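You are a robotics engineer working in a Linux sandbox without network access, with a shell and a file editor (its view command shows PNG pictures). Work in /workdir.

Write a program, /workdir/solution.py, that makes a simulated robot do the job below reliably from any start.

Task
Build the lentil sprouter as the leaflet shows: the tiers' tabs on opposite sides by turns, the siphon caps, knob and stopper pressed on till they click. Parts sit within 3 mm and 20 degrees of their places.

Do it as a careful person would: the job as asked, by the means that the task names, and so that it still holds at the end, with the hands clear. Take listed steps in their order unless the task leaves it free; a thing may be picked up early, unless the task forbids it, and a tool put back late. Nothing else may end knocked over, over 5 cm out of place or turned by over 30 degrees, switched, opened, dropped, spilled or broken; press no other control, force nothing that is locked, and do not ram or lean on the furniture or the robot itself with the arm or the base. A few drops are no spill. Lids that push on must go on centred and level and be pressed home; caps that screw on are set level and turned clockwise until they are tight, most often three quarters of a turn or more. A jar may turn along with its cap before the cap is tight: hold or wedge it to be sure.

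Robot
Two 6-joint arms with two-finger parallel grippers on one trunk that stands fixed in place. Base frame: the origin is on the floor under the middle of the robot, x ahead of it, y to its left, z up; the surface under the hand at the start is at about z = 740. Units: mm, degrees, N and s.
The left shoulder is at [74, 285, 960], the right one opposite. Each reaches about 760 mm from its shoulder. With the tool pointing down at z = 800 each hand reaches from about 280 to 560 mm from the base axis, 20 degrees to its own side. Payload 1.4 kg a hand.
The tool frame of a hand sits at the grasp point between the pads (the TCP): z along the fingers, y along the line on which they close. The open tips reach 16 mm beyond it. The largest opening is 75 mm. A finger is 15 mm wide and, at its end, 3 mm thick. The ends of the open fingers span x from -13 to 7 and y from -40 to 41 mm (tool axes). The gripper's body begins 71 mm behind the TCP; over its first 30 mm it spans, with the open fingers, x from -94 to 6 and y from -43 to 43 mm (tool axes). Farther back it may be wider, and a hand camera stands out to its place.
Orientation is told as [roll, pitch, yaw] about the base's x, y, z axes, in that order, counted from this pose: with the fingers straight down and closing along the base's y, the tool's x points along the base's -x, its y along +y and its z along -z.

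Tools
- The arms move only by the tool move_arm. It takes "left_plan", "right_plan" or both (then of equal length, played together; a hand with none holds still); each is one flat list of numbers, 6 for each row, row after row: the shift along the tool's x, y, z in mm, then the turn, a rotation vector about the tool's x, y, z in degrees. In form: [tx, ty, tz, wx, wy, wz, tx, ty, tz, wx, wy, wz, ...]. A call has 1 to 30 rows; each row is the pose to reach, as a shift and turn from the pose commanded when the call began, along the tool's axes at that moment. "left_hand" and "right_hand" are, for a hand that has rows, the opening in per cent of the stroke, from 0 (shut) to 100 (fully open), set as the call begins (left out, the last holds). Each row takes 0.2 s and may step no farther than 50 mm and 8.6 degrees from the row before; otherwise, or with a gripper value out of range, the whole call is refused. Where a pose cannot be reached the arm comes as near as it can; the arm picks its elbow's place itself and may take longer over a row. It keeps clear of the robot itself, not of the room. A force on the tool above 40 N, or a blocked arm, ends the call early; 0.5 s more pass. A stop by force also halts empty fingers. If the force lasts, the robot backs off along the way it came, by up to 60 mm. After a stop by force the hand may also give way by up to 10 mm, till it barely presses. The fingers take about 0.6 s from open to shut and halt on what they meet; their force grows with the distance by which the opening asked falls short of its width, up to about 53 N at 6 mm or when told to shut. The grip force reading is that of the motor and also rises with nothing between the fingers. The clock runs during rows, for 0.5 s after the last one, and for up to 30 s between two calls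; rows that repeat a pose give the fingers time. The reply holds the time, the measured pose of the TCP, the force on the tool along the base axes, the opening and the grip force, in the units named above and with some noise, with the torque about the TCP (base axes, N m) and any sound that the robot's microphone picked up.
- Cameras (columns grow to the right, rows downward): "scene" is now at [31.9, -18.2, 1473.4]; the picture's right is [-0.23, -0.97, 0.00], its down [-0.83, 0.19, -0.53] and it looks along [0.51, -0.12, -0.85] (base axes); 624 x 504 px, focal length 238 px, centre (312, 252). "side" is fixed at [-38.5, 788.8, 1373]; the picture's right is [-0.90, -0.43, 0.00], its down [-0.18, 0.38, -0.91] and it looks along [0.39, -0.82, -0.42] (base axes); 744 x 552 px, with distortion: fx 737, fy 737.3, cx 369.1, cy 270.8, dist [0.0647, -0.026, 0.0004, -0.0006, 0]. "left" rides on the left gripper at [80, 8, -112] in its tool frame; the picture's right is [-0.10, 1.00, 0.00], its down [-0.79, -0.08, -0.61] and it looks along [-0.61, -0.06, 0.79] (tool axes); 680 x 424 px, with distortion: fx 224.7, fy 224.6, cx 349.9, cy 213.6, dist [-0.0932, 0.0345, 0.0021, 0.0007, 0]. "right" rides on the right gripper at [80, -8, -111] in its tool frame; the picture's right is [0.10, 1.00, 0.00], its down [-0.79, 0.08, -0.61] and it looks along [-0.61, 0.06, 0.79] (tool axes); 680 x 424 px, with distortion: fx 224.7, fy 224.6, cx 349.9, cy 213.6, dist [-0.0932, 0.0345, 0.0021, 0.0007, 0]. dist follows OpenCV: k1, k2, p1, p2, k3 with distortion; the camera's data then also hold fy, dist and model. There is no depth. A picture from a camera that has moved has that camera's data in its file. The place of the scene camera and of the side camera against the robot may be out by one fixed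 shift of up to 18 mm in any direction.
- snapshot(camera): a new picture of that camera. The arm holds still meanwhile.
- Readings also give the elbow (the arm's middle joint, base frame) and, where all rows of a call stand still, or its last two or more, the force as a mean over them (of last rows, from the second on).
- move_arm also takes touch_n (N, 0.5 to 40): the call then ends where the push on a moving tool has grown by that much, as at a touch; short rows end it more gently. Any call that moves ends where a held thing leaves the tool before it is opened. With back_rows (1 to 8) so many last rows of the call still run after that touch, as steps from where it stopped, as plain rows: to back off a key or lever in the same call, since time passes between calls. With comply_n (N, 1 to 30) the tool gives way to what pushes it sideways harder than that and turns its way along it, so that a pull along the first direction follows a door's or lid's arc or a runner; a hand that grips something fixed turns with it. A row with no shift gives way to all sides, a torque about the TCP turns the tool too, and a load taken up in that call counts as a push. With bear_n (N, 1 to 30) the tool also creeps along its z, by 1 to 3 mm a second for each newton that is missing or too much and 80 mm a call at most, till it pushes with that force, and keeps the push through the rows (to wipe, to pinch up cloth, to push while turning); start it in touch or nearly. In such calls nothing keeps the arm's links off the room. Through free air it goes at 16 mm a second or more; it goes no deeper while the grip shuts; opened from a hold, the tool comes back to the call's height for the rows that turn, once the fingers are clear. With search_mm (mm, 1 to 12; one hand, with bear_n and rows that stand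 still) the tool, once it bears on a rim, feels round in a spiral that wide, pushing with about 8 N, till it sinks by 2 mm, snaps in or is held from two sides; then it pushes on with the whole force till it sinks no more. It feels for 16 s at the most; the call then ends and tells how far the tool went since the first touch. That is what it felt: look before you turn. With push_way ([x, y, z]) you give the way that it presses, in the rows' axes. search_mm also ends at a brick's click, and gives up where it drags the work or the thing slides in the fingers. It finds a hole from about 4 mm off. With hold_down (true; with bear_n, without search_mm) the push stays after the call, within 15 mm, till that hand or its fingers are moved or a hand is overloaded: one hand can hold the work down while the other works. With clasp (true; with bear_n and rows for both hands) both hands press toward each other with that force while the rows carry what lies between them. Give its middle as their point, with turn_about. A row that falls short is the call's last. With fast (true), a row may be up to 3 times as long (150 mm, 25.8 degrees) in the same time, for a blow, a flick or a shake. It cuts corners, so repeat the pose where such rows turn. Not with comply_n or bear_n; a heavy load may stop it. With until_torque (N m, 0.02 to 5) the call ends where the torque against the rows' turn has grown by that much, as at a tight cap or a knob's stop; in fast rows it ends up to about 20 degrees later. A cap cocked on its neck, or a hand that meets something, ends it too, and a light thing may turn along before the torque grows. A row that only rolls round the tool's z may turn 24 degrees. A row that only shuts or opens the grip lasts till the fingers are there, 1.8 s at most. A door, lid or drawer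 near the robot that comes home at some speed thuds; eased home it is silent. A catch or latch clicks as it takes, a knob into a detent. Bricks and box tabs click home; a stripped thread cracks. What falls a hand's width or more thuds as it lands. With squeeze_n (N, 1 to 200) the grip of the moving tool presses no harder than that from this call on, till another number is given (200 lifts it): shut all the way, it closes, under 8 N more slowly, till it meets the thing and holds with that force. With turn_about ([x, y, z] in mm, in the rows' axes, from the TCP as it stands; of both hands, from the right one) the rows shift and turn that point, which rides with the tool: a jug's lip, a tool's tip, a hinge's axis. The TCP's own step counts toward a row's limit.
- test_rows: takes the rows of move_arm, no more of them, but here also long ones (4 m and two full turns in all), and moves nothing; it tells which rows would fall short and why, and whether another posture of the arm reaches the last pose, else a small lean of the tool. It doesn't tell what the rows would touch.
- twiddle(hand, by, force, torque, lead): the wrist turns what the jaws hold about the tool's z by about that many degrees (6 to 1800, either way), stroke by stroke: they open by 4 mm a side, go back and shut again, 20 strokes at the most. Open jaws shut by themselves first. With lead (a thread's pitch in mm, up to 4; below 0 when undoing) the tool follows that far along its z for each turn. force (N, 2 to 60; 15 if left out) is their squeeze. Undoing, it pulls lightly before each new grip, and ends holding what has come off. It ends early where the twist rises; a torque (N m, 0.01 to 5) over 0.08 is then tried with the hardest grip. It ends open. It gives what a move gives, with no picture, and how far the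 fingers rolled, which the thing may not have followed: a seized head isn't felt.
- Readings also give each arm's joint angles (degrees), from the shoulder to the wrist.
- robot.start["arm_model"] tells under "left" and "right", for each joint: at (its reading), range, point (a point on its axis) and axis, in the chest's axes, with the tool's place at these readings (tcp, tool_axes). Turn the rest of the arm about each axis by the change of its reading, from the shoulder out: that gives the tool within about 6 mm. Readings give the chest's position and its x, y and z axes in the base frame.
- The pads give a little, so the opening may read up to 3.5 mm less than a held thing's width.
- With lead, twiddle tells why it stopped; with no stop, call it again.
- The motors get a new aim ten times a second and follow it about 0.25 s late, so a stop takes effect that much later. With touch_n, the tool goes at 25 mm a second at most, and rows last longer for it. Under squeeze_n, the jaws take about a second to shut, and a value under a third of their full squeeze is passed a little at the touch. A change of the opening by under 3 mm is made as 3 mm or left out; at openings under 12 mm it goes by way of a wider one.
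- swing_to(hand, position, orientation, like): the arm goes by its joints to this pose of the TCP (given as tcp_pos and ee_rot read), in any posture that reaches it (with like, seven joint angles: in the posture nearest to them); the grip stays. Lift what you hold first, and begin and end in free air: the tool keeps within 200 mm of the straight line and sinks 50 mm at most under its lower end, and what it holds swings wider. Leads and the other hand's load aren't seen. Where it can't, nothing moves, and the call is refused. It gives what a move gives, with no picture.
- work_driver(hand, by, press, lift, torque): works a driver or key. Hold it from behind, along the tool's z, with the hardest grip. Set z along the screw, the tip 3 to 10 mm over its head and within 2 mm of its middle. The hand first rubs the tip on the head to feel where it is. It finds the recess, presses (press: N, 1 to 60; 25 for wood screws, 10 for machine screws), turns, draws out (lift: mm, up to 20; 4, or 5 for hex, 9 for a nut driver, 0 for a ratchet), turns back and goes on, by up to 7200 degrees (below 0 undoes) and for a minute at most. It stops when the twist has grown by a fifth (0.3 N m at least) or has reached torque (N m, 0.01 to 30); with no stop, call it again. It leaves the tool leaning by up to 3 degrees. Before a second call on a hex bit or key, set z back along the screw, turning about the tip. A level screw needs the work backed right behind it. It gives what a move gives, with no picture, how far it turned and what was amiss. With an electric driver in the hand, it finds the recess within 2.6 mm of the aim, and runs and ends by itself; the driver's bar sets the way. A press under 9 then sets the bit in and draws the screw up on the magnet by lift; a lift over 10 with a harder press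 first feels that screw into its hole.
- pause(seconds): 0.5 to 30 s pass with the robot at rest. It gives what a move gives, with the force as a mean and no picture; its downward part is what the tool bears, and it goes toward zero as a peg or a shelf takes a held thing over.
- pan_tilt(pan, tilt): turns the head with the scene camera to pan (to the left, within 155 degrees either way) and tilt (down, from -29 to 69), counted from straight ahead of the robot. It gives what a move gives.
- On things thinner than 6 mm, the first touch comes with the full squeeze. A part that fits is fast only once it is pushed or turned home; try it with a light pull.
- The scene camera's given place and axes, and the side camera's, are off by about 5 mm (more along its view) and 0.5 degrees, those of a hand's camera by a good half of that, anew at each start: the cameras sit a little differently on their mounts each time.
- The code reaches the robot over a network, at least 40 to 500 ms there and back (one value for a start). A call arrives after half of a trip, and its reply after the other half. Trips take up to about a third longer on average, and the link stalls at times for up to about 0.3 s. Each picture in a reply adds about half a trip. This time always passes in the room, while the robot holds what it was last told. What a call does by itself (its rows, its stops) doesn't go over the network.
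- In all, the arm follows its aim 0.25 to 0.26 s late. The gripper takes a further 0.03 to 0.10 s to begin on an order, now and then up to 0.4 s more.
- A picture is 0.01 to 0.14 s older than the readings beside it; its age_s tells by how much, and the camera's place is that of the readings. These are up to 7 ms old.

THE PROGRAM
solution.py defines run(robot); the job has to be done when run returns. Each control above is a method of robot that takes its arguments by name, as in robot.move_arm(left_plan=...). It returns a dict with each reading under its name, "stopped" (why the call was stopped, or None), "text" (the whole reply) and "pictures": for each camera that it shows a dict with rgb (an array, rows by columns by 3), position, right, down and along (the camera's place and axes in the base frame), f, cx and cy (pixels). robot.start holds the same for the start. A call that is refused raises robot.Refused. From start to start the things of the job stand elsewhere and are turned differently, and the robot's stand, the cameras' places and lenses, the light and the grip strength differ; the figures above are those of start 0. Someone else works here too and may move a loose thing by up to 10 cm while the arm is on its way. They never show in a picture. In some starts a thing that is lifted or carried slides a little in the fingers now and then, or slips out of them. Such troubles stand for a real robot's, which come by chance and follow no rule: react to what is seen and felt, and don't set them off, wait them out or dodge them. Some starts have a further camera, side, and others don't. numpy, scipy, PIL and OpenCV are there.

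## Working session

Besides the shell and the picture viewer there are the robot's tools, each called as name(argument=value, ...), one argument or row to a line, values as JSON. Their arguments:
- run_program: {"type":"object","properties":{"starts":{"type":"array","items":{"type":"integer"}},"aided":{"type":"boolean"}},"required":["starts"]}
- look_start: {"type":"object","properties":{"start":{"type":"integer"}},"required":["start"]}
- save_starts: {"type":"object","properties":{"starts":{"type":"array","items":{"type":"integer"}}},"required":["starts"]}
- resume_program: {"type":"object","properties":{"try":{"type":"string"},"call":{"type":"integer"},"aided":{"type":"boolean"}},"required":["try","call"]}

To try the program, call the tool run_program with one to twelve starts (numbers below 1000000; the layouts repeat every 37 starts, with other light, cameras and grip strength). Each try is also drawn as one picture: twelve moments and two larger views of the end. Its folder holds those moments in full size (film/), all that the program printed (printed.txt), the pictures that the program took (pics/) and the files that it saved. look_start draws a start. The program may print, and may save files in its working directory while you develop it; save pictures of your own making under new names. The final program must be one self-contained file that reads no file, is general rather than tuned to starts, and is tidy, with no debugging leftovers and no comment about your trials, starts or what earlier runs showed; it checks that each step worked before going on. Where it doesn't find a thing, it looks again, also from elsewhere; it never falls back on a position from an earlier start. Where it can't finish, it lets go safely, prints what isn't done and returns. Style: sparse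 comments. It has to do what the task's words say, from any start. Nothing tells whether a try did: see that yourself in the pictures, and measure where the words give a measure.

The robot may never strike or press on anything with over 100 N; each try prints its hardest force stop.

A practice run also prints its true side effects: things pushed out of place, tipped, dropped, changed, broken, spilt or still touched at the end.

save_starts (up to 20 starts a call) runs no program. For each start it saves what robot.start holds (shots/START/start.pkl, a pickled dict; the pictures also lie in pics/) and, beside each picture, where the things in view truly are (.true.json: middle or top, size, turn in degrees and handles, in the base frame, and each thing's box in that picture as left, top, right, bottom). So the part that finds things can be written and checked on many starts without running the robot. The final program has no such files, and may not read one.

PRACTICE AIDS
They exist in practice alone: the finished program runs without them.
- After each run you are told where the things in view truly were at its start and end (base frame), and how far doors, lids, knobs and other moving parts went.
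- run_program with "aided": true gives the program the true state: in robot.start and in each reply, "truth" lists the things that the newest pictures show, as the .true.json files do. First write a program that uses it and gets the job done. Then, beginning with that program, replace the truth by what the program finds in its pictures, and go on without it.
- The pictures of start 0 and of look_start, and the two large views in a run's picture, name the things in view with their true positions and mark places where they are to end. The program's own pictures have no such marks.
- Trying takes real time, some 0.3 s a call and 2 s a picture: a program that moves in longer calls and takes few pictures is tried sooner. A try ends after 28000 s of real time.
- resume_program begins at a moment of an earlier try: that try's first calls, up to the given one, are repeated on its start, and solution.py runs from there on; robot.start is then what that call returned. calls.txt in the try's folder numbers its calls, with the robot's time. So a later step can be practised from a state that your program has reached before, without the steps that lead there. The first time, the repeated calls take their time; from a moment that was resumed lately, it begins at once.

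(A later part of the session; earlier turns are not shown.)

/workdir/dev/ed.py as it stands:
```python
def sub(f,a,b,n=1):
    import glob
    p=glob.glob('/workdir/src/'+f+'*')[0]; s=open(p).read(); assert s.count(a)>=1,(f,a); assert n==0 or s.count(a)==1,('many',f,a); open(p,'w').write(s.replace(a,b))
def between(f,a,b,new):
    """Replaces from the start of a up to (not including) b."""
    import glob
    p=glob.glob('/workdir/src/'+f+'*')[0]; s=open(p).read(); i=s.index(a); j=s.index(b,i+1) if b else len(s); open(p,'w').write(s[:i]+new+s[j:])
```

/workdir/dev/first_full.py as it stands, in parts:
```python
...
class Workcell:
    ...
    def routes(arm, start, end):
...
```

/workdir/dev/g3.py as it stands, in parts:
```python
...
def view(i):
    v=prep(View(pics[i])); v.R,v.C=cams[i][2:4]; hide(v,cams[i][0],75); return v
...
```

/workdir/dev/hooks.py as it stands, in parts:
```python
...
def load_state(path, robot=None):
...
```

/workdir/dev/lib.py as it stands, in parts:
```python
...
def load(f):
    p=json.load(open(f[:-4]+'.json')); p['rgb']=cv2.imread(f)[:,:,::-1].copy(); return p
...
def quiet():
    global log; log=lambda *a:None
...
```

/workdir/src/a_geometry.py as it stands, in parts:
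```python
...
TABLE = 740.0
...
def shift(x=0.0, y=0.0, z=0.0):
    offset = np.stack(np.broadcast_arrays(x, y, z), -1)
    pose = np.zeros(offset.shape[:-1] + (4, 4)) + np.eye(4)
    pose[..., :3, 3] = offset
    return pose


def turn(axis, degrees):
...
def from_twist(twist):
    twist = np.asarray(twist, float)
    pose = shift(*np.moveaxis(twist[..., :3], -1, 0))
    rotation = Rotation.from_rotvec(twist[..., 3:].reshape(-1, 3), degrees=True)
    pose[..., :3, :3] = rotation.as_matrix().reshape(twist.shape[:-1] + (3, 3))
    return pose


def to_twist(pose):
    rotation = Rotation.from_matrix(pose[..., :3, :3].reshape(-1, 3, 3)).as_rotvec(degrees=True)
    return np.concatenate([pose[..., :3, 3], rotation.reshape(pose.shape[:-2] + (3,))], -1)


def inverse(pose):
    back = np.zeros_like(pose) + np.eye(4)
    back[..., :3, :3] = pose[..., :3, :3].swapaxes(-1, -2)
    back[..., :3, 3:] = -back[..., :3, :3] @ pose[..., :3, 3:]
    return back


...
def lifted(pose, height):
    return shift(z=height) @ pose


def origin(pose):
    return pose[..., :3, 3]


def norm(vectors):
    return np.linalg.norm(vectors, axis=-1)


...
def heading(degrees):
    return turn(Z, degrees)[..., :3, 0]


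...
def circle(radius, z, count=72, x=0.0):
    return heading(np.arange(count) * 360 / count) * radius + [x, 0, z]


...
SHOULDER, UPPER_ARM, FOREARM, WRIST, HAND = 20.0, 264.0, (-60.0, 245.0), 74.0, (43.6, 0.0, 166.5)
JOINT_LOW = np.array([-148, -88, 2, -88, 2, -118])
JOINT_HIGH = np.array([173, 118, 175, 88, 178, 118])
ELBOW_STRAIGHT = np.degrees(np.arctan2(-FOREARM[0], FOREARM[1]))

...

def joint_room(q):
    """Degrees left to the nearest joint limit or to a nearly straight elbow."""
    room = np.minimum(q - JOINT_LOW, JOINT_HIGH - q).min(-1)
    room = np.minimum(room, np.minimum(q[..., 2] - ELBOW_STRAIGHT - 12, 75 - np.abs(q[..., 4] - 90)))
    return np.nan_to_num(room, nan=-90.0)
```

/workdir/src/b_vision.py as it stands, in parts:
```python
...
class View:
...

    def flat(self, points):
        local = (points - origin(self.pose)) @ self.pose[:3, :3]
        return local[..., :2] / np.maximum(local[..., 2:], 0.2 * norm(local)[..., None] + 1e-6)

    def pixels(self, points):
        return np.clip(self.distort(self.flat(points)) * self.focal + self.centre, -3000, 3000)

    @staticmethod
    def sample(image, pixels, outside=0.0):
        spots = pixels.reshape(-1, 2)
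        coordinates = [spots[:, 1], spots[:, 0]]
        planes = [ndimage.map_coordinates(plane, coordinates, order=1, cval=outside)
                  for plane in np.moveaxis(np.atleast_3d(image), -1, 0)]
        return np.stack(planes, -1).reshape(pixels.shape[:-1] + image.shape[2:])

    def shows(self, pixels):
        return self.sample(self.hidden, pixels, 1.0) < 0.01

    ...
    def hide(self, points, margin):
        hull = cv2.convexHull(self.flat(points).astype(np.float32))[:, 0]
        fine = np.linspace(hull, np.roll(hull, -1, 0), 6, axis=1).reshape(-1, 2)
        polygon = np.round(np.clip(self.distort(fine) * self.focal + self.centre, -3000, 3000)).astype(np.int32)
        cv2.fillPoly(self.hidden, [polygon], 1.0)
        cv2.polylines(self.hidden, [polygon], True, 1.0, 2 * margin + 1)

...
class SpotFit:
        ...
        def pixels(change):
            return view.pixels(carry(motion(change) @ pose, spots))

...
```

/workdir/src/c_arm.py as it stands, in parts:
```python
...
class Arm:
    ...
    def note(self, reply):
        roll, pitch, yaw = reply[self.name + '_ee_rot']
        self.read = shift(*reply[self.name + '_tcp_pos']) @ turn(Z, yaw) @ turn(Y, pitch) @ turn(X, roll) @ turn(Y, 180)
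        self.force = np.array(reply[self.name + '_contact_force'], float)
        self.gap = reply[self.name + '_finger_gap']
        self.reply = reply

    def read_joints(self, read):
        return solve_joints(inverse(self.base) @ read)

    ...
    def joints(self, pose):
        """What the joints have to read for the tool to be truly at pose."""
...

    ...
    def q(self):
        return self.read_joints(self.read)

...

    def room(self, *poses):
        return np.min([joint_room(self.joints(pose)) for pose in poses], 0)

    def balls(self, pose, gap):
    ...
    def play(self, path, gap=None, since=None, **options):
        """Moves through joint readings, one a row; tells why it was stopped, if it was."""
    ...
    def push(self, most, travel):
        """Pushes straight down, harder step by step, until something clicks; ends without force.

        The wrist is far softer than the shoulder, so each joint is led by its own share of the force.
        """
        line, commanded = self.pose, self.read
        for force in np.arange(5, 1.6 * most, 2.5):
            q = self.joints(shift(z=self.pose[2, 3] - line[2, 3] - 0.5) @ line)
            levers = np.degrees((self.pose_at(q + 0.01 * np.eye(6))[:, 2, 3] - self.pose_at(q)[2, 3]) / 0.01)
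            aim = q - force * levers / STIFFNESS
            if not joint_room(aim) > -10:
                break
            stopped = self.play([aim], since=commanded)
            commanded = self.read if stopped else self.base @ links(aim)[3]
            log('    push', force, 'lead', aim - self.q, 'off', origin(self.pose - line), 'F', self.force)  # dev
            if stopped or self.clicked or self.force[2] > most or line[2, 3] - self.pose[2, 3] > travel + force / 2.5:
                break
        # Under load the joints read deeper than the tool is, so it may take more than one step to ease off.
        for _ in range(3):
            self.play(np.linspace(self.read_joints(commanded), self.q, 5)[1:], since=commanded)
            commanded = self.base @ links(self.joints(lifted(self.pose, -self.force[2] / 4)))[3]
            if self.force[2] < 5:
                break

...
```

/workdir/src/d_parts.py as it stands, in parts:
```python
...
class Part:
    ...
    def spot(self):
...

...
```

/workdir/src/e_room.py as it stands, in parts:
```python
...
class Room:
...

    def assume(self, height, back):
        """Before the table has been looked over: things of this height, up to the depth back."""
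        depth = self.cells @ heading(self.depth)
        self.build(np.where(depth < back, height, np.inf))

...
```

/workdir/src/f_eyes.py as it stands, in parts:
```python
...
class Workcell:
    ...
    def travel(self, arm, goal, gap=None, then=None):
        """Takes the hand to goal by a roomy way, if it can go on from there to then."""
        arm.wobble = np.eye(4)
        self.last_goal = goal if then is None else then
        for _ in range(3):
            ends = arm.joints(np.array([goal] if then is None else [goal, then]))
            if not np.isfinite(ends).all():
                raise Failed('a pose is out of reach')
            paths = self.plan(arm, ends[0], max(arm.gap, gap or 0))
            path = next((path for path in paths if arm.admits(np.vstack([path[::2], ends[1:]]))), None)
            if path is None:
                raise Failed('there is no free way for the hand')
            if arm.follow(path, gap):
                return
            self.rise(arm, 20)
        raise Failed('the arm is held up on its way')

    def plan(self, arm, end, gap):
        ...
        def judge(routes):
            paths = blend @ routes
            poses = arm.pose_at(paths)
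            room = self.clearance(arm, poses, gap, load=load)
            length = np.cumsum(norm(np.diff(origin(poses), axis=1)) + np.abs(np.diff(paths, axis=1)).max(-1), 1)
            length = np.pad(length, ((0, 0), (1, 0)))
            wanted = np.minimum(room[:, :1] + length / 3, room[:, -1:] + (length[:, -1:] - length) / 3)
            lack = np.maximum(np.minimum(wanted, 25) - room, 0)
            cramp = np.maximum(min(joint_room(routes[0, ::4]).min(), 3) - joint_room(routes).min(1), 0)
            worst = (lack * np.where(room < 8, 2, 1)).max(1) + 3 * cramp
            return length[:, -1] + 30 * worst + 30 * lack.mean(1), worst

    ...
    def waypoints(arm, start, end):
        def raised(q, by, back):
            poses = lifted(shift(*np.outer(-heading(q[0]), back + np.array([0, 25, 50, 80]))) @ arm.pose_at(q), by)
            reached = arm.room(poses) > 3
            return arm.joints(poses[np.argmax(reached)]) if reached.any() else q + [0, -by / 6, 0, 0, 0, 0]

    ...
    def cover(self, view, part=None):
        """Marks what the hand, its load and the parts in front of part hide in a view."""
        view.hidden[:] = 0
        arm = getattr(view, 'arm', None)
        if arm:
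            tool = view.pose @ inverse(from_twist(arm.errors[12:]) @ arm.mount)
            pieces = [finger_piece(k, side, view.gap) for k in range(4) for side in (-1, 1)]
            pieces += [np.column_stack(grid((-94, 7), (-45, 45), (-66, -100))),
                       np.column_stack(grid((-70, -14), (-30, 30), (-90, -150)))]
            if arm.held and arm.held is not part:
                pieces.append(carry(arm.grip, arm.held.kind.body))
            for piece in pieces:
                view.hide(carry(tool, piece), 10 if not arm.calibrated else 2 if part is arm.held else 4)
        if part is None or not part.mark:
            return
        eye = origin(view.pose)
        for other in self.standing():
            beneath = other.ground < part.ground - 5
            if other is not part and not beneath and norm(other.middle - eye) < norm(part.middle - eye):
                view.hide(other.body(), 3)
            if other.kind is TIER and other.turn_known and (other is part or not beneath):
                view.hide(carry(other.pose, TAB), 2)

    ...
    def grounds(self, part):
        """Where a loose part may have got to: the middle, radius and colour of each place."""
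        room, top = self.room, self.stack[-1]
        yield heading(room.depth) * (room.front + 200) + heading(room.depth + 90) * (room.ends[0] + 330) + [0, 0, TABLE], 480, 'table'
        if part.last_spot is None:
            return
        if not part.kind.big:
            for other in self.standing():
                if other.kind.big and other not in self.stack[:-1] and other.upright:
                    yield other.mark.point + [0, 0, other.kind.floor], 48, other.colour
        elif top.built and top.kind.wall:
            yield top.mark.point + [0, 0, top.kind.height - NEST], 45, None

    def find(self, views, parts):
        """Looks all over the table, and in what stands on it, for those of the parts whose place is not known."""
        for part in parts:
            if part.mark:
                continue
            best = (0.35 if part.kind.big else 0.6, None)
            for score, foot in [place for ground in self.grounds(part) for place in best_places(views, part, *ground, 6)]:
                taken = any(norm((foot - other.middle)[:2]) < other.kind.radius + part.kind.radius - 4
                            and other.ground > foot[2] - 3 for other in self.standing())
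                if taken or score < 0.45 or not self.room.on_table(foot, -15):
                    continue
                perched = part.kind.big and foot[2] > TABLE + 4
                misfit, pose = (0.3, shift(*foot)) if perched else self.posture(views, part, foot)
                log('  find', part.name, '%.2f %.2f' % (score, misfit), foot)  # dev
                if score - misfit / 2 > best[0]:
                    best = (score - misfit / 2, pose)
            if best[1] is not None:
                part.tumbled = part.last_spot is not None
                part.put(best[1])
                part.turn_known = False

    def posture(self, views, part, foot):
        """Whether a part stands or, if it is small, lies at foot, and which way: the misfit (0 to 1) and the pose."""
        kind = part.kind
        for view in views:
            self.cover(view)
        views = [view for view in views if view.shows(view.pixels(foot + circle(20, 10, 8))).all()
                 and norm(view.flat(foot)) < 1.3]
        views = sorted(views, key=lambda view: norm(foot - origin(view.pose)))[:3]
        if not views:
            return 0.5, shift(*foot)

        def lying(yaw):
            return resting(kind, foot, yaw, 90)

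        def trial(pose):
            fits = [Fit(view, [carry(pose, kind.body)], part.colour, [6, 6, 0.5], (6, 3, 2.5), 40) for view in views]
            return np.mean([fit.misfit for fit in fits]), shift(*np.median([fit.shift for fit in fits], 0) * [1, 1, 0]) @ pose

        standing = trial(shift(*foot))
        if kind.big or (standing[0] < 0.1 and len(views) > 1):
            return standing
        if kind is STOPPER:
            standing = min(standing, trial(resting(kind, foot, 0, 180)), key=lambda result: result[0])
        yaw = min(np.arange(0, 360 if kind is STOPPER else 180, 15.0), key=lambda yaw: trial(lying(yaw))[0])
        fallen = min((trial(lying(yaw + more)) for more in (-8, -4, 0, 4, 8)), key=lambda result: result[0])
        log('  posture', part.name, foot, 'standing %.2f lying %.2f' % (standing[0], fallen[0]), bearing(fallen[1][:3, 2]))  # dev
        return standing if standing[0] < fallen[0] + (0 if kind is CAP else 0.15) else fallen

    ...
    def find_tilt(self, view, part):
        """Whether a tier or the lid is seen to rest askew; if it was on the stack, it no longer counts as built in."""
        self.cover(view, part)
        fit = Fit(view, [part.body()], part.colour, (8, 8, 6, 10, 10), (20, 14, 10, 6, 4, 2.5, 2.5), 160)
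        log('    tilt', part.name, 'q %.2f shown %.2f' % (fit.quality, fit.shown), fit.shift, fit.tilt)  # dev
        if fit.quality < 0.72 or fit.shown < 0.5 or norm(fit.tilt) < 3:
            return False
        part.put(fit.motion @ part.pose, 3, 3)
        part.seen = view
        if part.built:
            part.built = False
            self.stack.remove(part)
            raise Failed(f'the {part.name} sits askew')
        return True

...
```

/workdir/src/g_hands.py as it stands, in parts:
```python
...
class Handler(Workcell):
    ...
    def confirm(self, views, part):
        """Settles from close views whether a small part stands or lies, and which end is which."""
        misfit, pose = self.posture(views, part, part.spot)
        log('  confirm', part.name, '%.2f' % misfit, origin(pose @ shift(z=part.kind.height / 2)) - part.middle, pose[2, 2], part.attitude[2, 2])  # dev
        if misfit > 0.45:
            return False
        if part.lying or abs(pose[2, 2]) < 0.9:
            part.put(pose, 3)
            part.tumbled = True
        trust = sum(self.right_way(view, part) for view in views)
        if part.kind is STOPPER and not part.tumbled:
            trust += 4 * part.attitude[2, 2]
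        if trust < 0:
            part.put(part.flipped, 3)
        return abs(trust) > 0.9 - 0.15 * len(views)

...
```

```bash
cd /workdir/dev; cat > t42.py <<'E'
exec(open('lib.py').read()); quiet()
all_=[]
for d in sorted(glob.glob('/workdir/runs/03[234]_*')):
    st,calls=pickle.load(open(d+'/calls.pkl','rb'))
    for k in range(1,len(calls)):
        n,kw,r=calls[k]; pn,pkw,pr=calls[k-1]
        if n=='snapshot' and kw['camera'] in('left','right') and pn=='move_arm':
            a=kw['camera']; p=r['pictures'][a]
            roll,pitch,yaw=pr[a+'_ee_rot']; read=shift(*pr[a+'_tcp_pos'])@turn(Z,yaw)@turn(Y,pitch)@turn(X,roll)@turn(Y,180)
            side=1 if a=='left' else -1
            mount=turn(Z,5.6*side)@shift(80.4,0,-111.55-0.45*side)@turn(Y,-37.7)@turn(Z,90)
            pose=shift(*p['position']); u,_,vt=np.linalg.svd(np.column_stack([p['right'],p['down'],p['along']])); pose[:3,:3]=u@vt
            t=to_twist(inverse(read)@pose@inverse(mount))
            all_.append((norm(t[:3]),norm(t[3:]),int(d[-2:].strip('t')),k+1,p.get('age_s',0)))
A=np.array(all_); print(len(A),np.percentile(A[:,0],[50,75,90,95,99,99.7,100]),np.percentile(A[:,1],[50,75,90,95,99,99.7,100]))
print(A[np.argsort(-A[:,0])[:25]])
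print([k for k in r.keys()])
d='/workdir/runs/034_start1'; st,calls=pickle.load(open(d+'/calls.pkl','rb'))
for k in (346,349,350,352,355,356,358):
    n,kw,r=calls[k]; print(k+1,n,r['time_s'],r['left_joint angles'], np.reshape(kw['left_plan'],(-1,6))[-1])
E
python t42.py
```

```text
2213 [0.44 0.6  0.8  1.08 2.21 2.43 2.85] [0.11 0.14 0.18 0.2  0.24 0.26 0.37]
[[  2.85   0.12  35.   160.     0.03]
 [  2.61   0.16  35.   347.     0.03]
 [  2.6    0.07  35.    17.     0.03]
 [  2.55   0.04  35.    81.     0.03]
 [  2.51   0.13  35.   252.     0.02]
 [  2.46   0.07  35.   286.     0.03]
 [  2.44   0.07  35.    23.     0.02]
 [  2.43   0.15  35.   130.     0.02]
 [  2.41   0.1   35.    75.     0.03]
 [  2.39   0.25  30.    54.     0.05]
 [  2.34   0.09  35.   184.     0.03]
 [  2.33   0.1   35.   181.     0.05]
 [  2.32   0.05  35.    92.     0.04]
 [  2.3    0.12  35.    29.     0.03]
 [  2.3    0.05  35.    14.     0.03]
 [  2.29   0.05  35.   255.     0.04]
 [  2.27   0.06  35.   150.     0.03]
 [  2.27   0.13  35.   125.     0.03]
 [  2.24   0.1   35.   163.     0.04]
 [  2.23   0.05  35.   132.     0.05]
 [  2.23   0.1   35.     8.     0.03]
 [  2.22   0.08  35.    95.     0.04]
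 [  2.21   0.16  35.   165.     0.02]
 [  2.21   0.11  35.   315.     0.04]
 [  2.21   0.09  35.   225.     0.05]]
['stopped', 'text', 'time_s', 'left_tcp_pos', 'left_ee_rot', 'left_contact_force', 'left_wrist_torque', 'left_finger_gap', 'left_gripper_force', 'left_joint angles', 'left_elbow', 'right_tcp_pos', 'right_ee_rot', 'right_contact_force', 'right_wrist_torque', 'right_finger_gap', 'right_gripper_force', 'right_joint angles', 'right_elbow', "left joints allow a turn about the tool's z of", 'chest position', 'chest axes', 'head pan, tilt', 'truth', 'pictures']
347 move_arm 499.5 [15.2, 41.5, 0.0, 46.6, 67.3, 89.9, 0.3] [-10.35  -1.37 -15.23 -14.76   1.14 -42.59]
350 move_arm 503.2 [13.4, 48.5, 0.0, 32.1, 75.6, 76.0, -44.1] [-4.31  4.1  -0.2  14.9  -0.55 42.44]
351 move_arm 503.9 [13.5, 51.7, 0.0, 23.9, 73.0, 76.0, -44.1] [-3.76  1.17 -7.17 -0.    0.    0.  ]
353 move_arm 505.7 [13.6, 46.4, 0.0, 38.1, 77.7, 75.6, -44.8] [ 38.75 -38.83  -0.9    8.41   8.08  -2.47]
356 move_arm 508.9 [14.4, 40.3, 0.0, 54.8, 76.7, 84.2, -14.3] [ 20.13 -11.76  26.64  -7.9    3.94 -30.01]
357 move_arm 510.1 [14.4, 41.8, 0.0, 47.5, 80.4, 84.2, -14.2] [ -3.4   -1.15 -19.77  -0.     0.     0.  ]
359 move_arm 511.7 [14.4, 41.1, 0.0, 55.2, 67.7, 84.8, -13.7] [-32.74  12.18  30.04  -2.3   -7.77   0.33]
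```

```bash
cd /workdir/dev; cat > t43.py <<'E'
exec(open('lib.py').read()); quiet()
d='/workdir/runs/034_start1'; st,calls=pickle.load(open(d+'/calls.pkl','rb'))
c=load_state(sorted(glob.glob(d+'/state_*done1.pkl'))[0]); arm=c.main
arm.note(calls[340][2]); cmd=arm.read
for k in range(341,363):
    n,kw,r=calls[k]
    if n!='move_arm': continue
    rows=np.reshape(kw['left_plan'],(-1,6)); path=cmd@from_twist(rows); cmd=path[-1]; arm.note(r)
    print(k+1,len(rows),'read',arm.q,'cmd',arm.read_joints(cmd),'min q2 %.0f'%np.min(arm.read_joints(path)[:,2]),to_twist(inverse(arm.read)@cmd))
print(calls[349][2]['text'][-900:])
E
python t43.py
```

```text
342 1 read [-13.41  41.16  59.61  59.05 104.44  44.68] cmd [-13.38  40.7   60.39  58.73 104.45  44.7 ] min q2 60 [ 1.06 -1.   -0.52  0.01 -0.01 -0.  ]
343 1 read [-13.4   40.62  60.53  58.47 104.4   44.72] cmd [-13.36  40.24  61.16  58.42 104.47  44.72] min q2 61 [ 1.44 -1.43 -0.58  0.17  0.1  -0.09]
344 4 read [-13.32  40.48  61.15  58.32 104.43  44.71] cmd [-13.36  40.24  61.16  58.42 104.47  44.72] min q2 61 [-0.87 -0.4  -1.65 -0.05 -0.12  0.08]
345 5 read [-13.32  41.81  49.36  68.12 104.53  44.78] cmd [-13.35  42.05  48.9   68.88 104.47  44.73] min q2 49 [ 1.03 -1.26 -0.29  0.33  0.4  -0.15]
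347 13 read [-15.18  41.34  46.88  67.18  90.04  -0.34] cmd [-15.17  41.23  46.57  67.37  89.99  -0.36] min q2 47 [-1.02  0.18 -2.07 -0.05 -0.23 -0.03]
350 13 read [-13.4   48.38  32.33  75.61 104.05  44.14] cmd [-13.4   47.92  33.57  78.91 104.36  44.62] min q2 34 [ 12.01 -12.99  -1.2    2.99   2.61  -0.53]
351 1 read [-13.43  51.03  25.31  72.27 104.04  44.14] cmd [-13.39  51.25  25.27  83.87 104.36  44.62] min q2 25 [ 33.01 -35.84  -9.18   8.21   7.95  -2.45]
353 5 read [-13.55  46.18  38.51  77.44 104.38  44.78] cmd [-13.36  46.87  36.4   89.18 104.63  45.2 ] min q2 28 [ 27.95 -30.87 -12.67   7.17   6.89  -2.35]
356 10 read [-14.37  40.19  54.92  76.76  95.8   14.31] cmd [-14.27  39.99  55.58  76.23  95.79  14.13] min q2 38 [ 0.48  0.72  1.26 -0.05 -0.08 -0.28]
357 3 read [-14.42  41.66  47.78  80.25  95.74  14.26] cmd [-14.26  41.38  48.56  81.85  95.79  14.13] min q2 49 [ 9.4  -1.43 -0.63  0.53  2.01 -0.5 ]
359 4 read [-14.37  41.06  55.33  67.69  95.24  13.77] cmd [-14.25  41.09  55.16  67.41  95.42  13.67] min q2 50 [-1.77  0.8  -0.24  0.04 -0.45 -0.18]
361 5 read [-14.29  41.05  60.44  59.86  95.45  13.73] cmd [-14.34  40.88  60.75  59.52  95.64  13.74] min q2 56 [-0.43 -0.87  0.16  0.15 -0.22  0.07]
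362 1 read [-14.49  40.71  61.14  59.24  95.31  13.71] cmd [-14.5   40.65  61.29  59.45  95.65  13.86] min q2 61 [ 1.16 -1.3  -0.07  0.41  0.19  0.13]
time_s: 503.2
left_tcp_pos: [561.7, 169.2, 999.1]
left_ee_rot: [7.7, -26.3, -62.3]
left_contact_force: [-2.4, 0.3, -1.5]
left_wrist_torque: [-0.06, -0.13, 0.04]
left_finger_gap: 23.5
left_gripper_force: 0.0
left_joint angles: [13.4, 48.5, 0.0, 32.1, 75.6, 76.0, -44.1]
left_elbow: [272.1, 249.1, 1135.2]
right_tcp_pos: [232.7, -270.0, 1019.4]
right_ee_rot: [-0.2, -0.2, 9.8]
right_contact_force: [0.0, 0.1, 0.5]
right_wrist_torque: [-0.01, -0.03, -0.01]
right_finger_gap: 75.0
right_gripper_force: 0.1
right_joint angles: [10.0, -11.1, 0.0, 105.5, 85.4, 90.2, 0.2]
right_elbow: [29.9, -305.0, 1219.1]
left joints allow a turn about the tool's z of: [70.0, -20.0]
chest position: [0.2, 0.1, 960.0]
chest axes: [[1.0, 0.0, 0.0], [0.0, 1.0, 0.0], [0.0, 0.0, 1.0]]
head pan, tilt: [15.3, 53.7]
```

```bash
cd /workdir/dev; cat >> t43.py <<'E'
for k in (346,349,350,352,355,356,358):
    r=calls[k][2]; print(k+1,r['left_contact_force'],r['left_wrist_torque'],r['left_joint angles'],r["left joints allow a turn about the tool's z of"], [l for l in r['text'].split('\n') if ':' not in l[:50]])
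E
python t43.py | tail -7; cat > t44.py <<'E'
exec(open('lib.py').read()); quiet()
# moves that ended far from their aim without a stop
import re
for d in sorted(glob.glob('/workdir/runs/03[1234]_*')):
    last=None
    for l in open(d+'/out.txt'):
        if ' travel ' in l: last=l
        if ' play ' in l and 'touch_n' not in l and 'None None' in l:
            e=np.array(l.split('err [')[1].split(']')[0].split(),float); F=np.array(l.split('F [')[1].split(']')[0].split(),float)
            if norm(e[3:])>2.2 and norm(F)<7 and (int(l.split()[4])>1):
                k=int(l.split()[0]); st,calls=pickle.load(open(d+'/calls.pkl','rb')); a=l.split()[3]
                print(os.path.basename(d),k,a,l.split()[4],e,F,calls[k-1][2][a+'_joint angles'])
E
python t44.py | cut -c1-170 | head -50
```

```text
347 [-0.8, 0.9, 0.2] [0.01, 0.0, -0.02] [15.2, 41.5, 0.0, 46.6, 67.3, 89.9, 0.3] [120.0, -120.0] []
350 [-2.4, 0.3, -1.5] [-0.06, -0.13, 0.04] [13.4, 48.5, 0.0, 32.1, 75.6, 76.0, -44.1] [70.0, -20.0] []
351 [-5.1, 1.3, -4.0] [-0.05, -0.45, 0.04] [13.5, 51.7, 0.0, 23.9, 73.0, 76.0, -44.1] [70.0, 0.0] []
353 [1.4, -0.1, -0.2] [-0.1, -0.39, -0.01] [13.6, 46.4, 0.0, 38.1, 77.7, 75.6, -44.8] [70.0, 0.0] []
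356 [-2.8, 0.8, -0.4] [0.02, -0.03, 0.0] [14.4, 40.3, 0.0, 54.8, 76.7, 84.2, -14.3] [100.0, -130.0] []
357 [-0.5, 0.4, -0.2] [-0.02, -0.07, -0.04] [14.4, 41.8, 0.0, 47.5, 80.4, 84.2, -14.2] [100.0, -130.0] []
359 [-0.4, 0.6, 0.6] [-0.01, 0.01, -0.02] [14.4, 41.1, 0.0, 55.2, 67.7, 84.8, -13.7] [100.0, -130.0] []
031_start13 678 left 4 [10.35 -4.79  0.44  0.98  2.48 -0.74] [-1.9  0.9 -0.5] [13.4, 42.0, 0.0, 60.4, 51.7, 74.2, -25.7]
031_start14 392 right 5 [-5.38 -8.32  0.8   2.12 -1.22 -0.52] [-2.4 -0.1 -1.6] [0.1, 40.0, 0.0, 42.5, 85.4, 76.2, -59.5]
031_start14 394 right 21 [-196.09  201.14   14.03  -12.75  -12.02  -82.2 ] [-1.8  0.9 -1.5] [-2.9, 35.9, 0.0, 47.7, 86.2, 77.3, -54.1]
031_start15 152 right 15 [-16.1   -0.67   1.1    0.12  -3.97  -0.13] [-2.9 -1.8  0.1] [36.6, 67.5, 0.0, 35.2, 78.7, 87.8, 0.0]
031_start15 155 right 10 [ 10.61  10.67 -14.82  -1.95   3.92   1.66] [ 0.8  0.  -0.5] [35.5, 20.9, 0.0, 116.7, 25.4, 77.0, -31.4]
033_start35 342 right 4 [ 9.07  4.07  0.07 -0.69  2.15  1.01] [-2.2  0.3 -0.2] [2.5, 47.5, 0.0, 59.8, 34.5, 54.3, -38.3]
033_start35 381 right 4 [10.43  4.01 -0.66 -0.75  2.43  0.76] [-2.3 -0.2 -0.6] [2.8, 43.8, 0.0, 63.6, 32.7, 70.1, -23.7]
034_start0 436 right 4 [ 8.96  5.66  0.23 -1.04  2.04  0.66] [-1.7 -0.6 -0.3] [5.3, 41.2, 0.0, 60.7, 54.4, 71.8, -40.0]
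034_start1 22 left 11 [-10.7   -7.94  -0.53   2.11  -2.23  -0.13] [-3.7  0.9 -0.9] [16.6, 51.0, 0.0, 48.0, 79.4, 83.6, 49.7]
034_start1 25 left 14 [14.32 -1.83 -0.56  0.15  2.92 -0.57] [0.4 0.3 0.3] [15.1, 55.9, 0.0, 50.9, 60.9, 89.7, 1.7]
034_start1 350 left 13 [-13.    13.24  -2.25  -3.18  -2.74   0.55] [-2.4  0.3 -1.5] [13.4, 48.5, 0.0, 32.1, 75.6, 76.0, -44.1]
034_start1 356 left 10 [ 43.53 -13.   -18.86   2.87   9.86  -0.54] [-2.8  0.8 -0.4] [14.4, 40.3, 0.0, 54.8, 76.7, 84.2, -14.3]
034_start1 359 left 4 [12.34 -2.29 -0.73  0.44  2.47 -0.31] [-0.4  0.6  0.6] [14.4, 41.1, 0.0, 55.2, 67.7, 84.8, -13.7]
034_start1 478 left 17 [-16.06   0.39   2.12  -0.18  -3.92  -0.58] [-2.5  1.6 -0.2] [40.5, 67.4, 0.0, 36.0, 77.1, 89.5, 0.8]
034_start1 481 left 13 [ 3.96 -6.39  1.01  2.19  1.07  0.29] [ 0.8 -1.2 -0.1] [51.7, 65.7, 0.0, 39.2, 79.8, 93.3, -33.3]
034_start1 484 left 19 [ 7.99  5.93 -3.63 -1.21  1.86  1.24] [ 1.2 -1.2  0. ] [48.8, 50.2, 0.0, 67.6, 65.3, 103.7, 31.2]
```

```bash
cd /workdir/dev; cat > t45.py <<'E'
exec(open('lib.py').read()); quiet()
rows=[]
for d in sorted(glob.glob('/workdir/runs/03[1234]_*')):
    st,calls=pickle.load(open(d+'/calls.pkl','rb')); L=open(d+'/out.txt').read().split('\n'); goal=None
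    for i,l in enumerate(L):
        w=l.split()
        if len(w)>3 and w[2]=='travel':
            goal=np.array(l.split('] [')[1].split(']')[0].split(),float); j=i+1
            while ' play ' in L[j+1] and int(L[j+1].split()[4])>5: j+=1
            if ' play ' not in L[j] or 'None None' not in L[j]: continue
            a=w[3]; r=calls[int(L[j].split()[0])-1][2]; q=np.array(r[a+'_joint angles'])
            rows.append((*goal,q[4]-goal[3],int(d[-2:].strip('t')),int(w[0]),a=='left'))
A=np.array(rows); print(len(A))
B=A[(A[:,3]>70)&((A[:,2]<58)|(np.abs(A[:,6])>1.5))]; B=B[np.argsort(B[:,2])]
print(B[:,[0,1,2,3,4,5,6,7,8,9]].round(1)[:70])
E
python t45.py
```

```text
2505
[[-45.6  68.5  28.4  81.3  88.2  37.6   0.2  26.  418.    1. ]
 [ 20.9  62.8  29.   83.2  99.3  42.8   2.4  28.   50.    0. ]
 [ 39.8  66.4  29.1  75.9  90.4   3.7   2.5  31.  146.    0. ]
 [ -2.5  55.4  29.5  83.4  72.7 -54.9  -2.2   2.  535.    0. ]
 [ 18.   67.1  29.5  74.2  84.  -28.5   0.1  12.   23.    0. ]
 [ -2.5  55.3  29.6  83.3  72.7 -54.9  -1.7   2.  511.    0. ]
 [ -2.5  55.3  29.7  83.3  72.7 -54.9  -0.6   2.  487.    0. ]
 [ 23.4  65.7  29.7  75.5  84.4 -42.4   0.2  17.  171.    0. ]
 [ 23.4  65.6  29.8  75.5  84.4 -42.5   0.6  17.  302.    0. ]
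 [ 23.4  65.6  29.8  75.5  84.3 -42.5   0.7  17.  389.    0. ]
 [ 20.3  65.7  29.8  75.5  98.1  43.5  -2.   17.  255.    0. ]
 [ 20.3  65.7  29.9  75.4  98.1  43.6  -1.5  17.  124.    0. ]
 [ 23.3  65.6  30.   75.4  84.5 -42.3   2.3  17.   41.    0. ]
 [ 20.2  62.2  30.2  82.3  97.8  42.8  -0.2  32.   55.    0. ]
 [ 54.1  67.   30.3  73.5  93.8  17.3   2.   30.  117.    0. ]
 [-17.6  52.3  30.4  70.8  87.6   0.2  -0.1  26.  471.    1. ]
 [-30.3  66.8  30.4  72.8  95.4  24.4   0.5  13.  296.    1. ]
 [  8.7  66.9  30.5  75.1  89.2  -1.6  -0.2  19.   23.    0. ]
 [ 16.5  50.5  30.7  78.3  88.8   0.3   0.5  12.  378.    0. ]
 [-36.7  67.6  30.7  70.   88.1   0.   -0.   26.  454.    1. ]
 [ 20.7  61.8  30.8  82.3  99.4  42.9   1.1  28.  158.    0. ]
 [  2.8  57.2  30.8  80.3  89.9   4.1  -2.2   2.  418.    0. ]
 [  7.2  66.7  31.   78.2  97.   39.5   0.5  16.   23.    0. ]
 [ 45.   68.4  31.2  82.3  91.8 -67.4  -1.8  28.  246.    0. ]
 [-18.1  52.   31.3  70.9  91.   -2.6   0.   36.  383.    1. ]
 [-31.5  56.5  31.3  82.6  87.  -17.4  -0.   26.    5.    1. ]
 [ 16.5  50.2  31.4  78.   88.8   0.2   0.1  12.  351.    0. ]
 [ 19.9  64.8  31.6  76.6  99.8  58.3  -0.6  17.   81.    0. ]
 [-10.7  68.9  31.6  77.8  90.2   4.1  -0.2   2.  447.    0. ]
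 [  7.5  49.1  31.7  82.4  84.  -16.4  -0.3  19.  342.    0. ]
 [  9.1  49.1  31.7  82.3  94.7  13.4  -0.2  19.  339.    0. ]
 [  8.8  55.6  31.7  75.2  89.3  -1.5  -1.   19.  217.    0. ]
 [ 50.7  65.2  31.7  72.6  88.5   0.3   1.5  24.  114.    0. ]
 [ 19.9  64.6  31.8  76.5  99.7  58.3  -1.7  17.  168.    0. ]
 [ 19.9  64.6  31.9  76.5  99.7  58.2  -1.6  17.  299.    0. ]
 [ 20.   64.5  31.9  76.5  99.7  58.2  -2.1  17.  343.    0. ]
 [ 19.8  64.6  32.   76.5  99.8  58.4  -0.8  17.   38.    0. ]
 [ 19.9  64.6  32.   76.4  99.7  58.2  -1.   17.  212.    0. ]
 [ 20.   64.5  32.   76.5  99.7  58.1  -0.8  17.  386.    0. ]
 [  8.6  55.5  32.   75.   89.3  -1.7   1.3  19.  140.    0. ]
 [  2.8  51.6  32.   77.6  85.4 -14.1   0.3  21.  317.    0. ]
 [-16.4  51.5  32.1  70.2  90.9  -1.1   0.3  13.  429.    1. ]
 [  7.4  48.8  32.1  82.3  83.9 -16.3   0.2  19.  766.    0. ]
 [  9.   48.7  32.1  82.3  94.6  13.5   0.5  19.  763.    0. ]
 [  7.4  48.7  32.1  82.3  83.9 -16.3  -0.8  19.  736.    0. ]
 [ 22.   60.2  32.1  77.2  86.2 -29.    2.2  17.  346.    0. ]
 [ 22.   60.2  32.1  77.2  86.2 -29.    1.1  17.  258.    0. ]
 [  4.4  51.5  32.1  77.5  96.   15.7   0.4  21.  314.    0. ]
 [  9.   48.7  32.2  82.2  94.6  13.5   2.5  19.  733.    0. ]
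 [ 22.   60.2  32.2  77.2  86.2 -28.9   1.2  17.  215.    0. ]
 [  7.4  48.7  32.2  82.2  83.9 -16.3  -0.1  19.  706.    0. ]
 [  9.   48.7  32.2  82.2  94.6  13.5   0.8  19.  703.    0. ]
 [ 22.   60.2  32.2  77.2  86.3 -28.8   1.9  17.  127.    0. ]
 [  7.4  48.7  32.2  82.2  83.9 -16.3  -0.8  19.  675.    0. ]
 [  9.   48.7  32.2  82.2  94.6  13.5   2.4  19.  672.    0. ]
 [ 22.   60.2  32.3  77.1  86.3 -28.9  -0.   17.   84.    0. ]
 [  7.4  48.7  32.3  82.2  83.9 -16.3  -0.4  19.  645.    0. ]
 [  9.   48.6  32.3  82.2  94.6  13.5   1.5  19.  642.    0. ]
 [ -4.3  70.5  32.3  82.1  98.4 -49.7  -0.2  35.  282.    0. ]
 [  7.4  48.6  32.4  82.1  83.9 -16.3  -1.   19.  615.    0. ]
 [  9.   48.6  32.4  82.1  94.6  13.5   0.6  19.  612.    0. ]
 [ 22.7  50.6  32.4  78.   88.7   2.9   0.9  34.  245.    0. ]
 [ 10.8  49.1  32.4  80.3  80.6 -30.6  -1.   18.  367.    0. ]
 [  7.4  48.6  32.4  82.1  84.  -16.3   1.1  19.  584.    0. ]
 [  9.   48.6  32.4  82.1  94.6  13.5   0.5  19.  581.    0. ]
 [ 10.9  49.1  32.5  80.2 100.3  26.5   1.6  18.  364.    0. ]
 [  7.4  48.6  32.5  82.   84.  -16.4   0.4  19.  554.    0. ]
 [  9.   48.6  32.5  82.   94.6  13.5   0.4  19.  551.    0. ]
 [  7.4  48.6  32.6  82.   84.  -16.4   0.1  19.  524.    0. ]
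 [  9.   48.6  32.6  82.   94.6  13.5   0.2  19.  521.    0. ]]
```

```bash
cd /workdir/dev; cat > t46.py <<'E'
exec(open('lib.py').read()); quiet()
for d in sorted(glob.glob('/workdir/runs/03[1234]_*')):
    fs=sorted(glob.glob(d+'/state_*done[3-7].pkl'))
    if not fs: continue
    c=load_state(fs[-1]); a=c.main
    st,calls=pickle.load(open(d+'/calls.pkl','rb'))
    q3=np.array([r[a.name+'_joint angles'][4] for n,kw,r in calls if n=='move_arm'])
    print(os.path.basename(d)[4:],a.name[0],a.errors[:6].round(1),a.errors[9:12].round(1),'max q3',np.sort(q3)[-3:])
E
python t46.py
```

```text
start12 r [-0.1  0.4  0.7 -0.   0.9 -0.2] [-0.1 -0.8 -0. ] max q3 [85.5 85.5 86.1]
start13 l [ 0.2  1.3 -0.9  1.4 -0.3  2.3] [ 0.1 -1.   0. ] max q3 [82.5 85.2 85.3]
start14 r [ 0.4  0.9  0.6  1.9  0.5 -0.2] [ 0.  -1.1  0.1] max q3 [85.4 86.2 87.6]
start15 r [ 0.5  2.2 -0.9  4.7  1.1 -0.2] [-0.1 -1.7  0.1] max q3 [82.5 85.4 85.4]
start16 r [ 0.6  1.6 -0.1 -3.  -0.6  2.9] [-0.1 -1.7  0.1] max q3 [82.4 85.4 85.4]
start17 r [ 0.1  0.6 -0.3  2.  -1.5 -0.5] [-0.1 -0.6  0. ] max q3 [85.2 85.5 85.5]
start18 r [ 0.1  1.  -0.   0.8 -0.8  2. ] [-0.1 -1.1  0. ] max q3 [85.3 86.7 87.6]
start19 r [ 0.5  1.4 -0.6 -2.1  0.7  1.5] [ 0.2 -1.2  0.1] max q3 [84.8 85.6 85.6]
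start20 r [-0.7  1.1  0.7 -3.3 -1.3 -2.9] [-0.1 -1.5 -0.1] max q3 [83.9 85.4 85.4]
start21 r [-0.6  0.8  0.1 -0.5 -0.8 -1. ] [-0.1 -0.9 -0.1] max q3 [85.1 85.1 86.5]
start22 r [-0.1  1.2 -0.4 -0.3  0.3 -0.5] [ 0.1 -0.9 -0. ] max q3 [85.7 85.7 86.6]
start23 r [-0.1  1.4 -0.2 -3.1 -1.9 -1.9] [-0.2 -1.4 -0. ] max q3 [81.9 85.1 85.2]
start24 r [-1.   0.1 -0.3  0.9  1.2 -0.3] [-0.  -0.3 -0.2] max q3 [85.4 86.  86. ]
start25 r [-0.   0.4  0.3 -3.3  0.3 -0.8] [ 0.1 -0.8 -0. ] max q3 [83.5 85.4 85.4]
start26 l [ 1.7  0.9 -0.3  1.2  2.8 -0.3] [ 0.6 -0.8  0.3] max q3 [84.1 85.  85.3]
start27 r [-0.8  1.2  0.2 -1.3 -1.2  0.2] [-0.1 -1.3 -0.1] max q3 [85.3 85.3 86.8]
start28 r [-0.5  1.7  0.6 -2.8 -3.1 -0.3] [-0.  -1.8 -0.1] max q3 [87.9 88.  88. ]
start29 r [0.2 1.1 0.3 0.7 0.4 1.9] [-0.  -1.3  0. ] max q3 [85.3 85.4 85.4]
start30 r [-0.7  0.6  0.2 -0.6 -2.3 -3.1] [-0.1 -0.9 -0.1] max q3 [85.9 85.9 86.5]
start31 r [ 0.2  0.9 -0.7 -1.1 -1.2 -3.8] [-0.1 -0.8  0. ] max q3 [83.9 85.2 85.2]
start32 r [ 0.1  1.5 -0.6 -1.5 -1.6 -0.3] [-0.1 -1.4  0. ] max q3 [85.6 85.6 87.2]
start33 r [-0.4  0.6  0.8  0.2 -1.3  2.8] [-0.1 -1.1 -0.1] max q3 [85.3 85.3 86.1]
start34 r [-0.   0.5 -0.2 -0.7  1.  -2.9] [-0.  -0.8 -0. ] max q3 [85.4 85.4 86.9]
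start35 r [-1.   1.3 -0.1  1.4 -0.6  0.7] [ 0.1 -1.1 -0.2] max q3 [84.8 85.2 85.2]
start0 r [-0.5  1.8 -0.3  2.6 -2.4  0.2] [ 0.1 -1.6 -0.1] max q3 [84.6 85.3 85.3]
start1 l [-0.   2.  -0.8  5.5  0.1  0.3] [-0.2 -1.4 -0. ] max q3 [82.4 82.5 85.4]
start2 r [ 0.9  1.5 -0.1  1.5  0.2 -4.3] [ 0.2 -1.3  0.1] max q3 [85.  85.7 85.7]
start28 r [-0.4  1.5  0.7 -2.9 -3.2 -0.3] [-0.1 -1.6 -0.1] max q3 [85.3 85.6 88.3]
start3 r [-0.8  0.8  0.6  1.5 -1.9 -0.4] [-0.2 -1.3 -0.1] max q3 [85.  85.4 85.4]
start32 r [ 0.4  1.1 -0.3 -1.7 -1.5 -0.3] [-0.1 -1.2  0.1] max q3 [85.5 85.5 89.3]
start34 r [-0.2  0.5 -0.2 -0.7  0.9 -2.9] [-0.2 -0.7 -0. ] max q3 [85.4 85.4 86.7]
start36 l [ 0.4  1.8  0.2  0.4 -0.4  2.4] [-0.1 -1.6  0.1] max q3 [84.7 85.4 85.8]
```

```bash
cd /workdir/dev; cat > t47.py <<'E'
exec(open('lib.py').read()); quiet()
for d,ks in (('034_start1',(22,25,347,350,351,353,356,357,478,481)),('031_start15',(152,)),('031_start14',(392,394))):
    d='/workdir/runs/'+d; st,calls=pickle.load(open(d+'/calls.pkl','rb'))
    c=load_state(sorted(glob.glob(d+'/state_*done[3-7].pkl'))[-1]); arm=c.main; arm.wobble=np.eye(4); print(arm.errors)
    for k in ks:
        arm.note(calls[k-1][2]); print(k,arm.q,arm.read_joints(arm.pose),origin(arm.pose-arm.read))
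E
python t47.py
```

```text
[-0.    2.01 -0.76  5.46  0.12  0.29  2.49 -1.27 -3.32 -0.17 -1.39 -0.   -3.71 -0.06 -1.51 -0.36 -0.14  0.13]
22 [-16.58  50.93  47.99  79.43  96.39 -49.75] [-16.7   52.55  46.08  85.04  96.28 -49.59] [-16.93   4.53  -1.65]
25 [-15.13  55.83  51.11  60.84  90.33  -1.69] [-15.22  57.52  49.    66.59  90.24  -1.46] [-17.78   4.5   -4.37]
347 [-15.18  41.34  46.88  67.18  90.04  -0.34] [-15.33  42.73  45.46  72.53  89.92  -0.13] [-17.1    3.84  -8.78]
350 [-13.4   48.38  32.33  75.61 104.05  44.14] [-13.55  49.99  30.43  81.2  103.97  44.34] [-17.31   3.16  -9.79]
351 [-13.43  51.03  25.31  72.27 104.04  44.14] [-13.57  52.99  22.68  78.24 103.95  44.37] [-16.56   2.94 -12.79]
353 [-13.55  46.18  38.51  77.44 104.38  44.78] [-13.69  47.67  36.86  82.89 104.31  44.96] [-17.58   3.31  -7.49]
356 [-14.37  40.19  54.92  76.76  95.8   14.31] [-14.51  41.57  53.53  82.08  95.73  14.47] [-17.37   3.7   -2.36]
357 [-14.42  41.66  47.78  80.25  95.74  14.26] [-14.57  43.05  46.36  85.59  95.66  14.42] [-17.54   3.7   -3.29]
478 [-40.5   67.21  36.28  77.01  90.51  -0.8 ] [-40.46  69.72  32.89  83.43  89.85  -0.56] [-12.72  14.03  -1.38]
481 [-51.7   65.47  39.55  79.63  86.69  33.38] [-51.61  67.87  36.74  85.76  85.82  33.57] [-8.95 16.65 -1.18]
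[ 0.48  2.23 -0.9   4.72  1.07 -0.21  1.49  0.85 -3.74 -0.13 -1.73  0.08  2.63  0.56  0.73 -0.15  0.24 -0.13]
152 [36.62 67.17 35.77 78.36 87.8   0.02] [37.2  69.11 33.61 83.32 90.01 -0.03] [-11.99 -11.29  -2.57]
[ 0.42  0.86  0.63  1.91  0.46 -0.18  3.41 -0.34 -0.51  0.02 -1.06  0.07  0.94  1.87  2.13 -0.3  -0.08 -0.2 ]
392 [ -0.01  40.01  42.53  85.47  76.25 -59.58] [  0.42  41.24  40.71  88.41  76.69 -59.8 ] [-6.54  1.97 -2.31]
394 [ -2.96  35.87  47.8   86.14  77.3  -54.19] [ -2.54  36.91  46.41  88.85  77.68 -54.41] [-6.52  2.22 -1.93]
```

```bash
cd /workdir/dev; grep -n "joint_room\|JOINT_LOW\|JOINT_HIGH\|ELBOW_STRAIGHT" ../src/*.py | cut -c1-170; cat > e43.py <<'E'
from ed import *
sub('a_','''JOINT_LOW = np.array([-148, -88, 2, -88, 2, -118])
JOINT_HIGH = np.array([173, 118, 175, 88, 178, 118])
''','''# The limits also keep clear of a straight elbow and of a wrist whose axes line up.
JOINT_LOW = np.array([-148, -88, 26, -88, 15, -118])
JOINT_HIGH = np.array([173, 118, 175, 88, 165, 118])
''')
between('a_','\n\ndef joint_room',None,'')
sub('c_','''    def room(self, *poses):
        return np.min([joint_room(self.joints(pose)) for pose in poses], 0)
''','''    def slack(self, q):
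        """Degrees left to the nearest joint limit; on a stretched arm the wrist bends less far."""
        wrist = JOINT_HIGH[3] - q[..., 3] - self.errors[3] - 0.3 * np.maximum(55 - q[..., 2], 0)
        return np.nan_to_num(np.minimum(np.minimum(q - JOINT_LOW, JOINT_HIGH - q).min(-1), wrist), nan=-90.0)

    def reach(self, *poses):
        return np.min([self.slack(self.joints(pose)) for pose in poses], 0)

    def rise(self, height):
        """Straight up, as far as the joints allow."""
        path = self.joints(lifted(self.pose, np.arange(8, height + 7, 8).clip(0, height)))
        path = path[np.minimum.accumulate(self.slack(path)) > min(self.slack(self.q), 0) - 3]
        if len(path):
            self.play(path)
''')
sub('c_','joint_room(aim)','self.slack(aim)')
between('f_','    @staticmethod\n    def rise','    @staticmethod\n    def waypoints','')
sub('f_','min(joint_room(routes[0, ::4]).min(), 3) - joint_room(routes).min(1)','min(arm.slack(routes[0, ::4]).min(), 3) - arm.slack(routes).min(1)')
for f in 'f_','g_','h_':
    sub(f,'self.rise(arm, ','arm.rise(',0); sub(f,'arm.room(','arm.reach(',0)
sub('f_','''        if fit.quality < 0.72 or fit.shown < 0.5 or norm(fit.tilt) < 3:
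            return False
''','''        likely = norm(fit.shift) < 15 and norm(fit.tilt) > 3 and (fit.motion @ part.pose)[2, 2] > 0.93
        if fit.quality < 0.72 or fit.shown < 0.5 or not likely:
            return False
''')
sub('f_','''        if part is None or not part.mark:
            return
''','''        if part is self.knob:
            # The table's wooden edge has the knob's colour.
            for piece in self.room.edge():
                view.hide(piece, 1)
        if part is None or not part.mark:
            return
''')
sub('e_','''    def assume(self''','''    def spot(self, along, depth):
        """The point on the table so far from its right end and from its front."""
        return heading(self.depth + 90) * (self.ends[0] + along) + heading(self.depth) * (self.front + depth) + [0, 0, TABLE]

    def edge(self):
        return [np.array([self.spot(start + along, depth) for along in (0, 60) for depth in (-22, 0)])
                for start in range(0, 780, 60)]

    def assume(self''')
sub('f_','''        room, top = self.room, self.stack[-1]
        yield heading(room.depth) * (room.front + 200) + heading(room.depth + 90) * (room.ends[0] + 330) + [0, 0, TABLE], 480, 'table'
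''','''        top = self.stack[-1]
        yield self.room.spot(330, 200), 480, 'table'
''')
sub('f_','''            best = (0.35 if part.kind.big else 0.6, None)
''','''            for view in views:
                self.cover(view, part)
            best = (0.35 if part.kind.big else 0.5, None)
''')
sub('f_','''        for view in views:
            self.cover(view)
        views = [view for view in views if view.shows(view.pixels(foot + circle(20, 10, 8))).all()
''','''        views = [view for view in views if view.shows(view.pixels(foot + circle(20, 10, 8))).mean() > 0.6
''')
sub('g_','''        misfit, pose = self.posture(views, part, part.spot)
''','''        for view in views:
            self.cover(view, part)
        misfit, pose = self.posture(views, part, part.spot)
''')
E
python e43.py; tail -5 ../src/a_geometry.py
```

```text
../src/a_geometry.py:108:JOINT_LOW = np.array([-148, -88, 2, -88, 2, -118])
../src/a_geometry.py:109:JOINT_HIGH = np.array([173, 118, 175, 88, 178, 118])
../src/a_geometry.py:110:ELBOW_STRAIGHT = np.degrees(np.arctan2(-FOREARM[0], FOREARM[1]))
../src/a_geometry.py:136:    q2 = np.degrees(bend) + ELBOW_STRAIGHT
../src/a_geometry.py:140:def joint_room(q):
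../src/a_geometry.py:142:    room = np.minimum(q - JOINT_LOW, JOINT_HIGH - q).min(-1)
../src/a_geometry.py:143:    room = np.minimum(room, np.minimum(q[..., 2] - ELBOW_STRAIGHT - 12, 75 - np.abs(q[..., 4] - 90)))
../src/c_arm.py:87:        return np.min([joint_room(self.joints(pose)) for pose in poses], 0)
../src/c_arm.py:174:            if not joint_room(aim) > -10:
../src/f_eyes.py:80:            cramp = np.maximum(min(joint_room(routes[0, ::4]).min(), 3) - joint_room(routes).min(1), 0)
../src/f_eyes.py:94:            trials[:, 1:4] = np.clip(trials[:, 1:4], JOINT_LOW + 4, JOINT_HIGH - 4)
../src/f_eyes.py:105:        path = path[np.isfinite(path).all(1) & (path[:, 2] > ELBOW_STRAIGHT + 6)]
../src/f_eyes.py:107:            arm.play(np.clip(path, JOINT_LOW - 1, JOINT_HIGH + 1))
    cosine = (out ** 2 + up ** 2 - UPPER_ARM ** 2 - forearm ** 2) / (2 * UPPER_ARM * forearm)
    bend = np.arccos(np.where(np.abs(cosine) <= 1, cosine, np.nan))
    q1 = np.degrees(np.arctan2(out, up) - np.arctan2(forearm * np.sin(bend), UPPER_ARM + forearm * cosine))
    q2 = np.degrees(bend) + ELBOW_STRAIGHT
    return np.stack([q0, q1, q2, pitch - q1 - q2, roll + 90, q5], -1)
```

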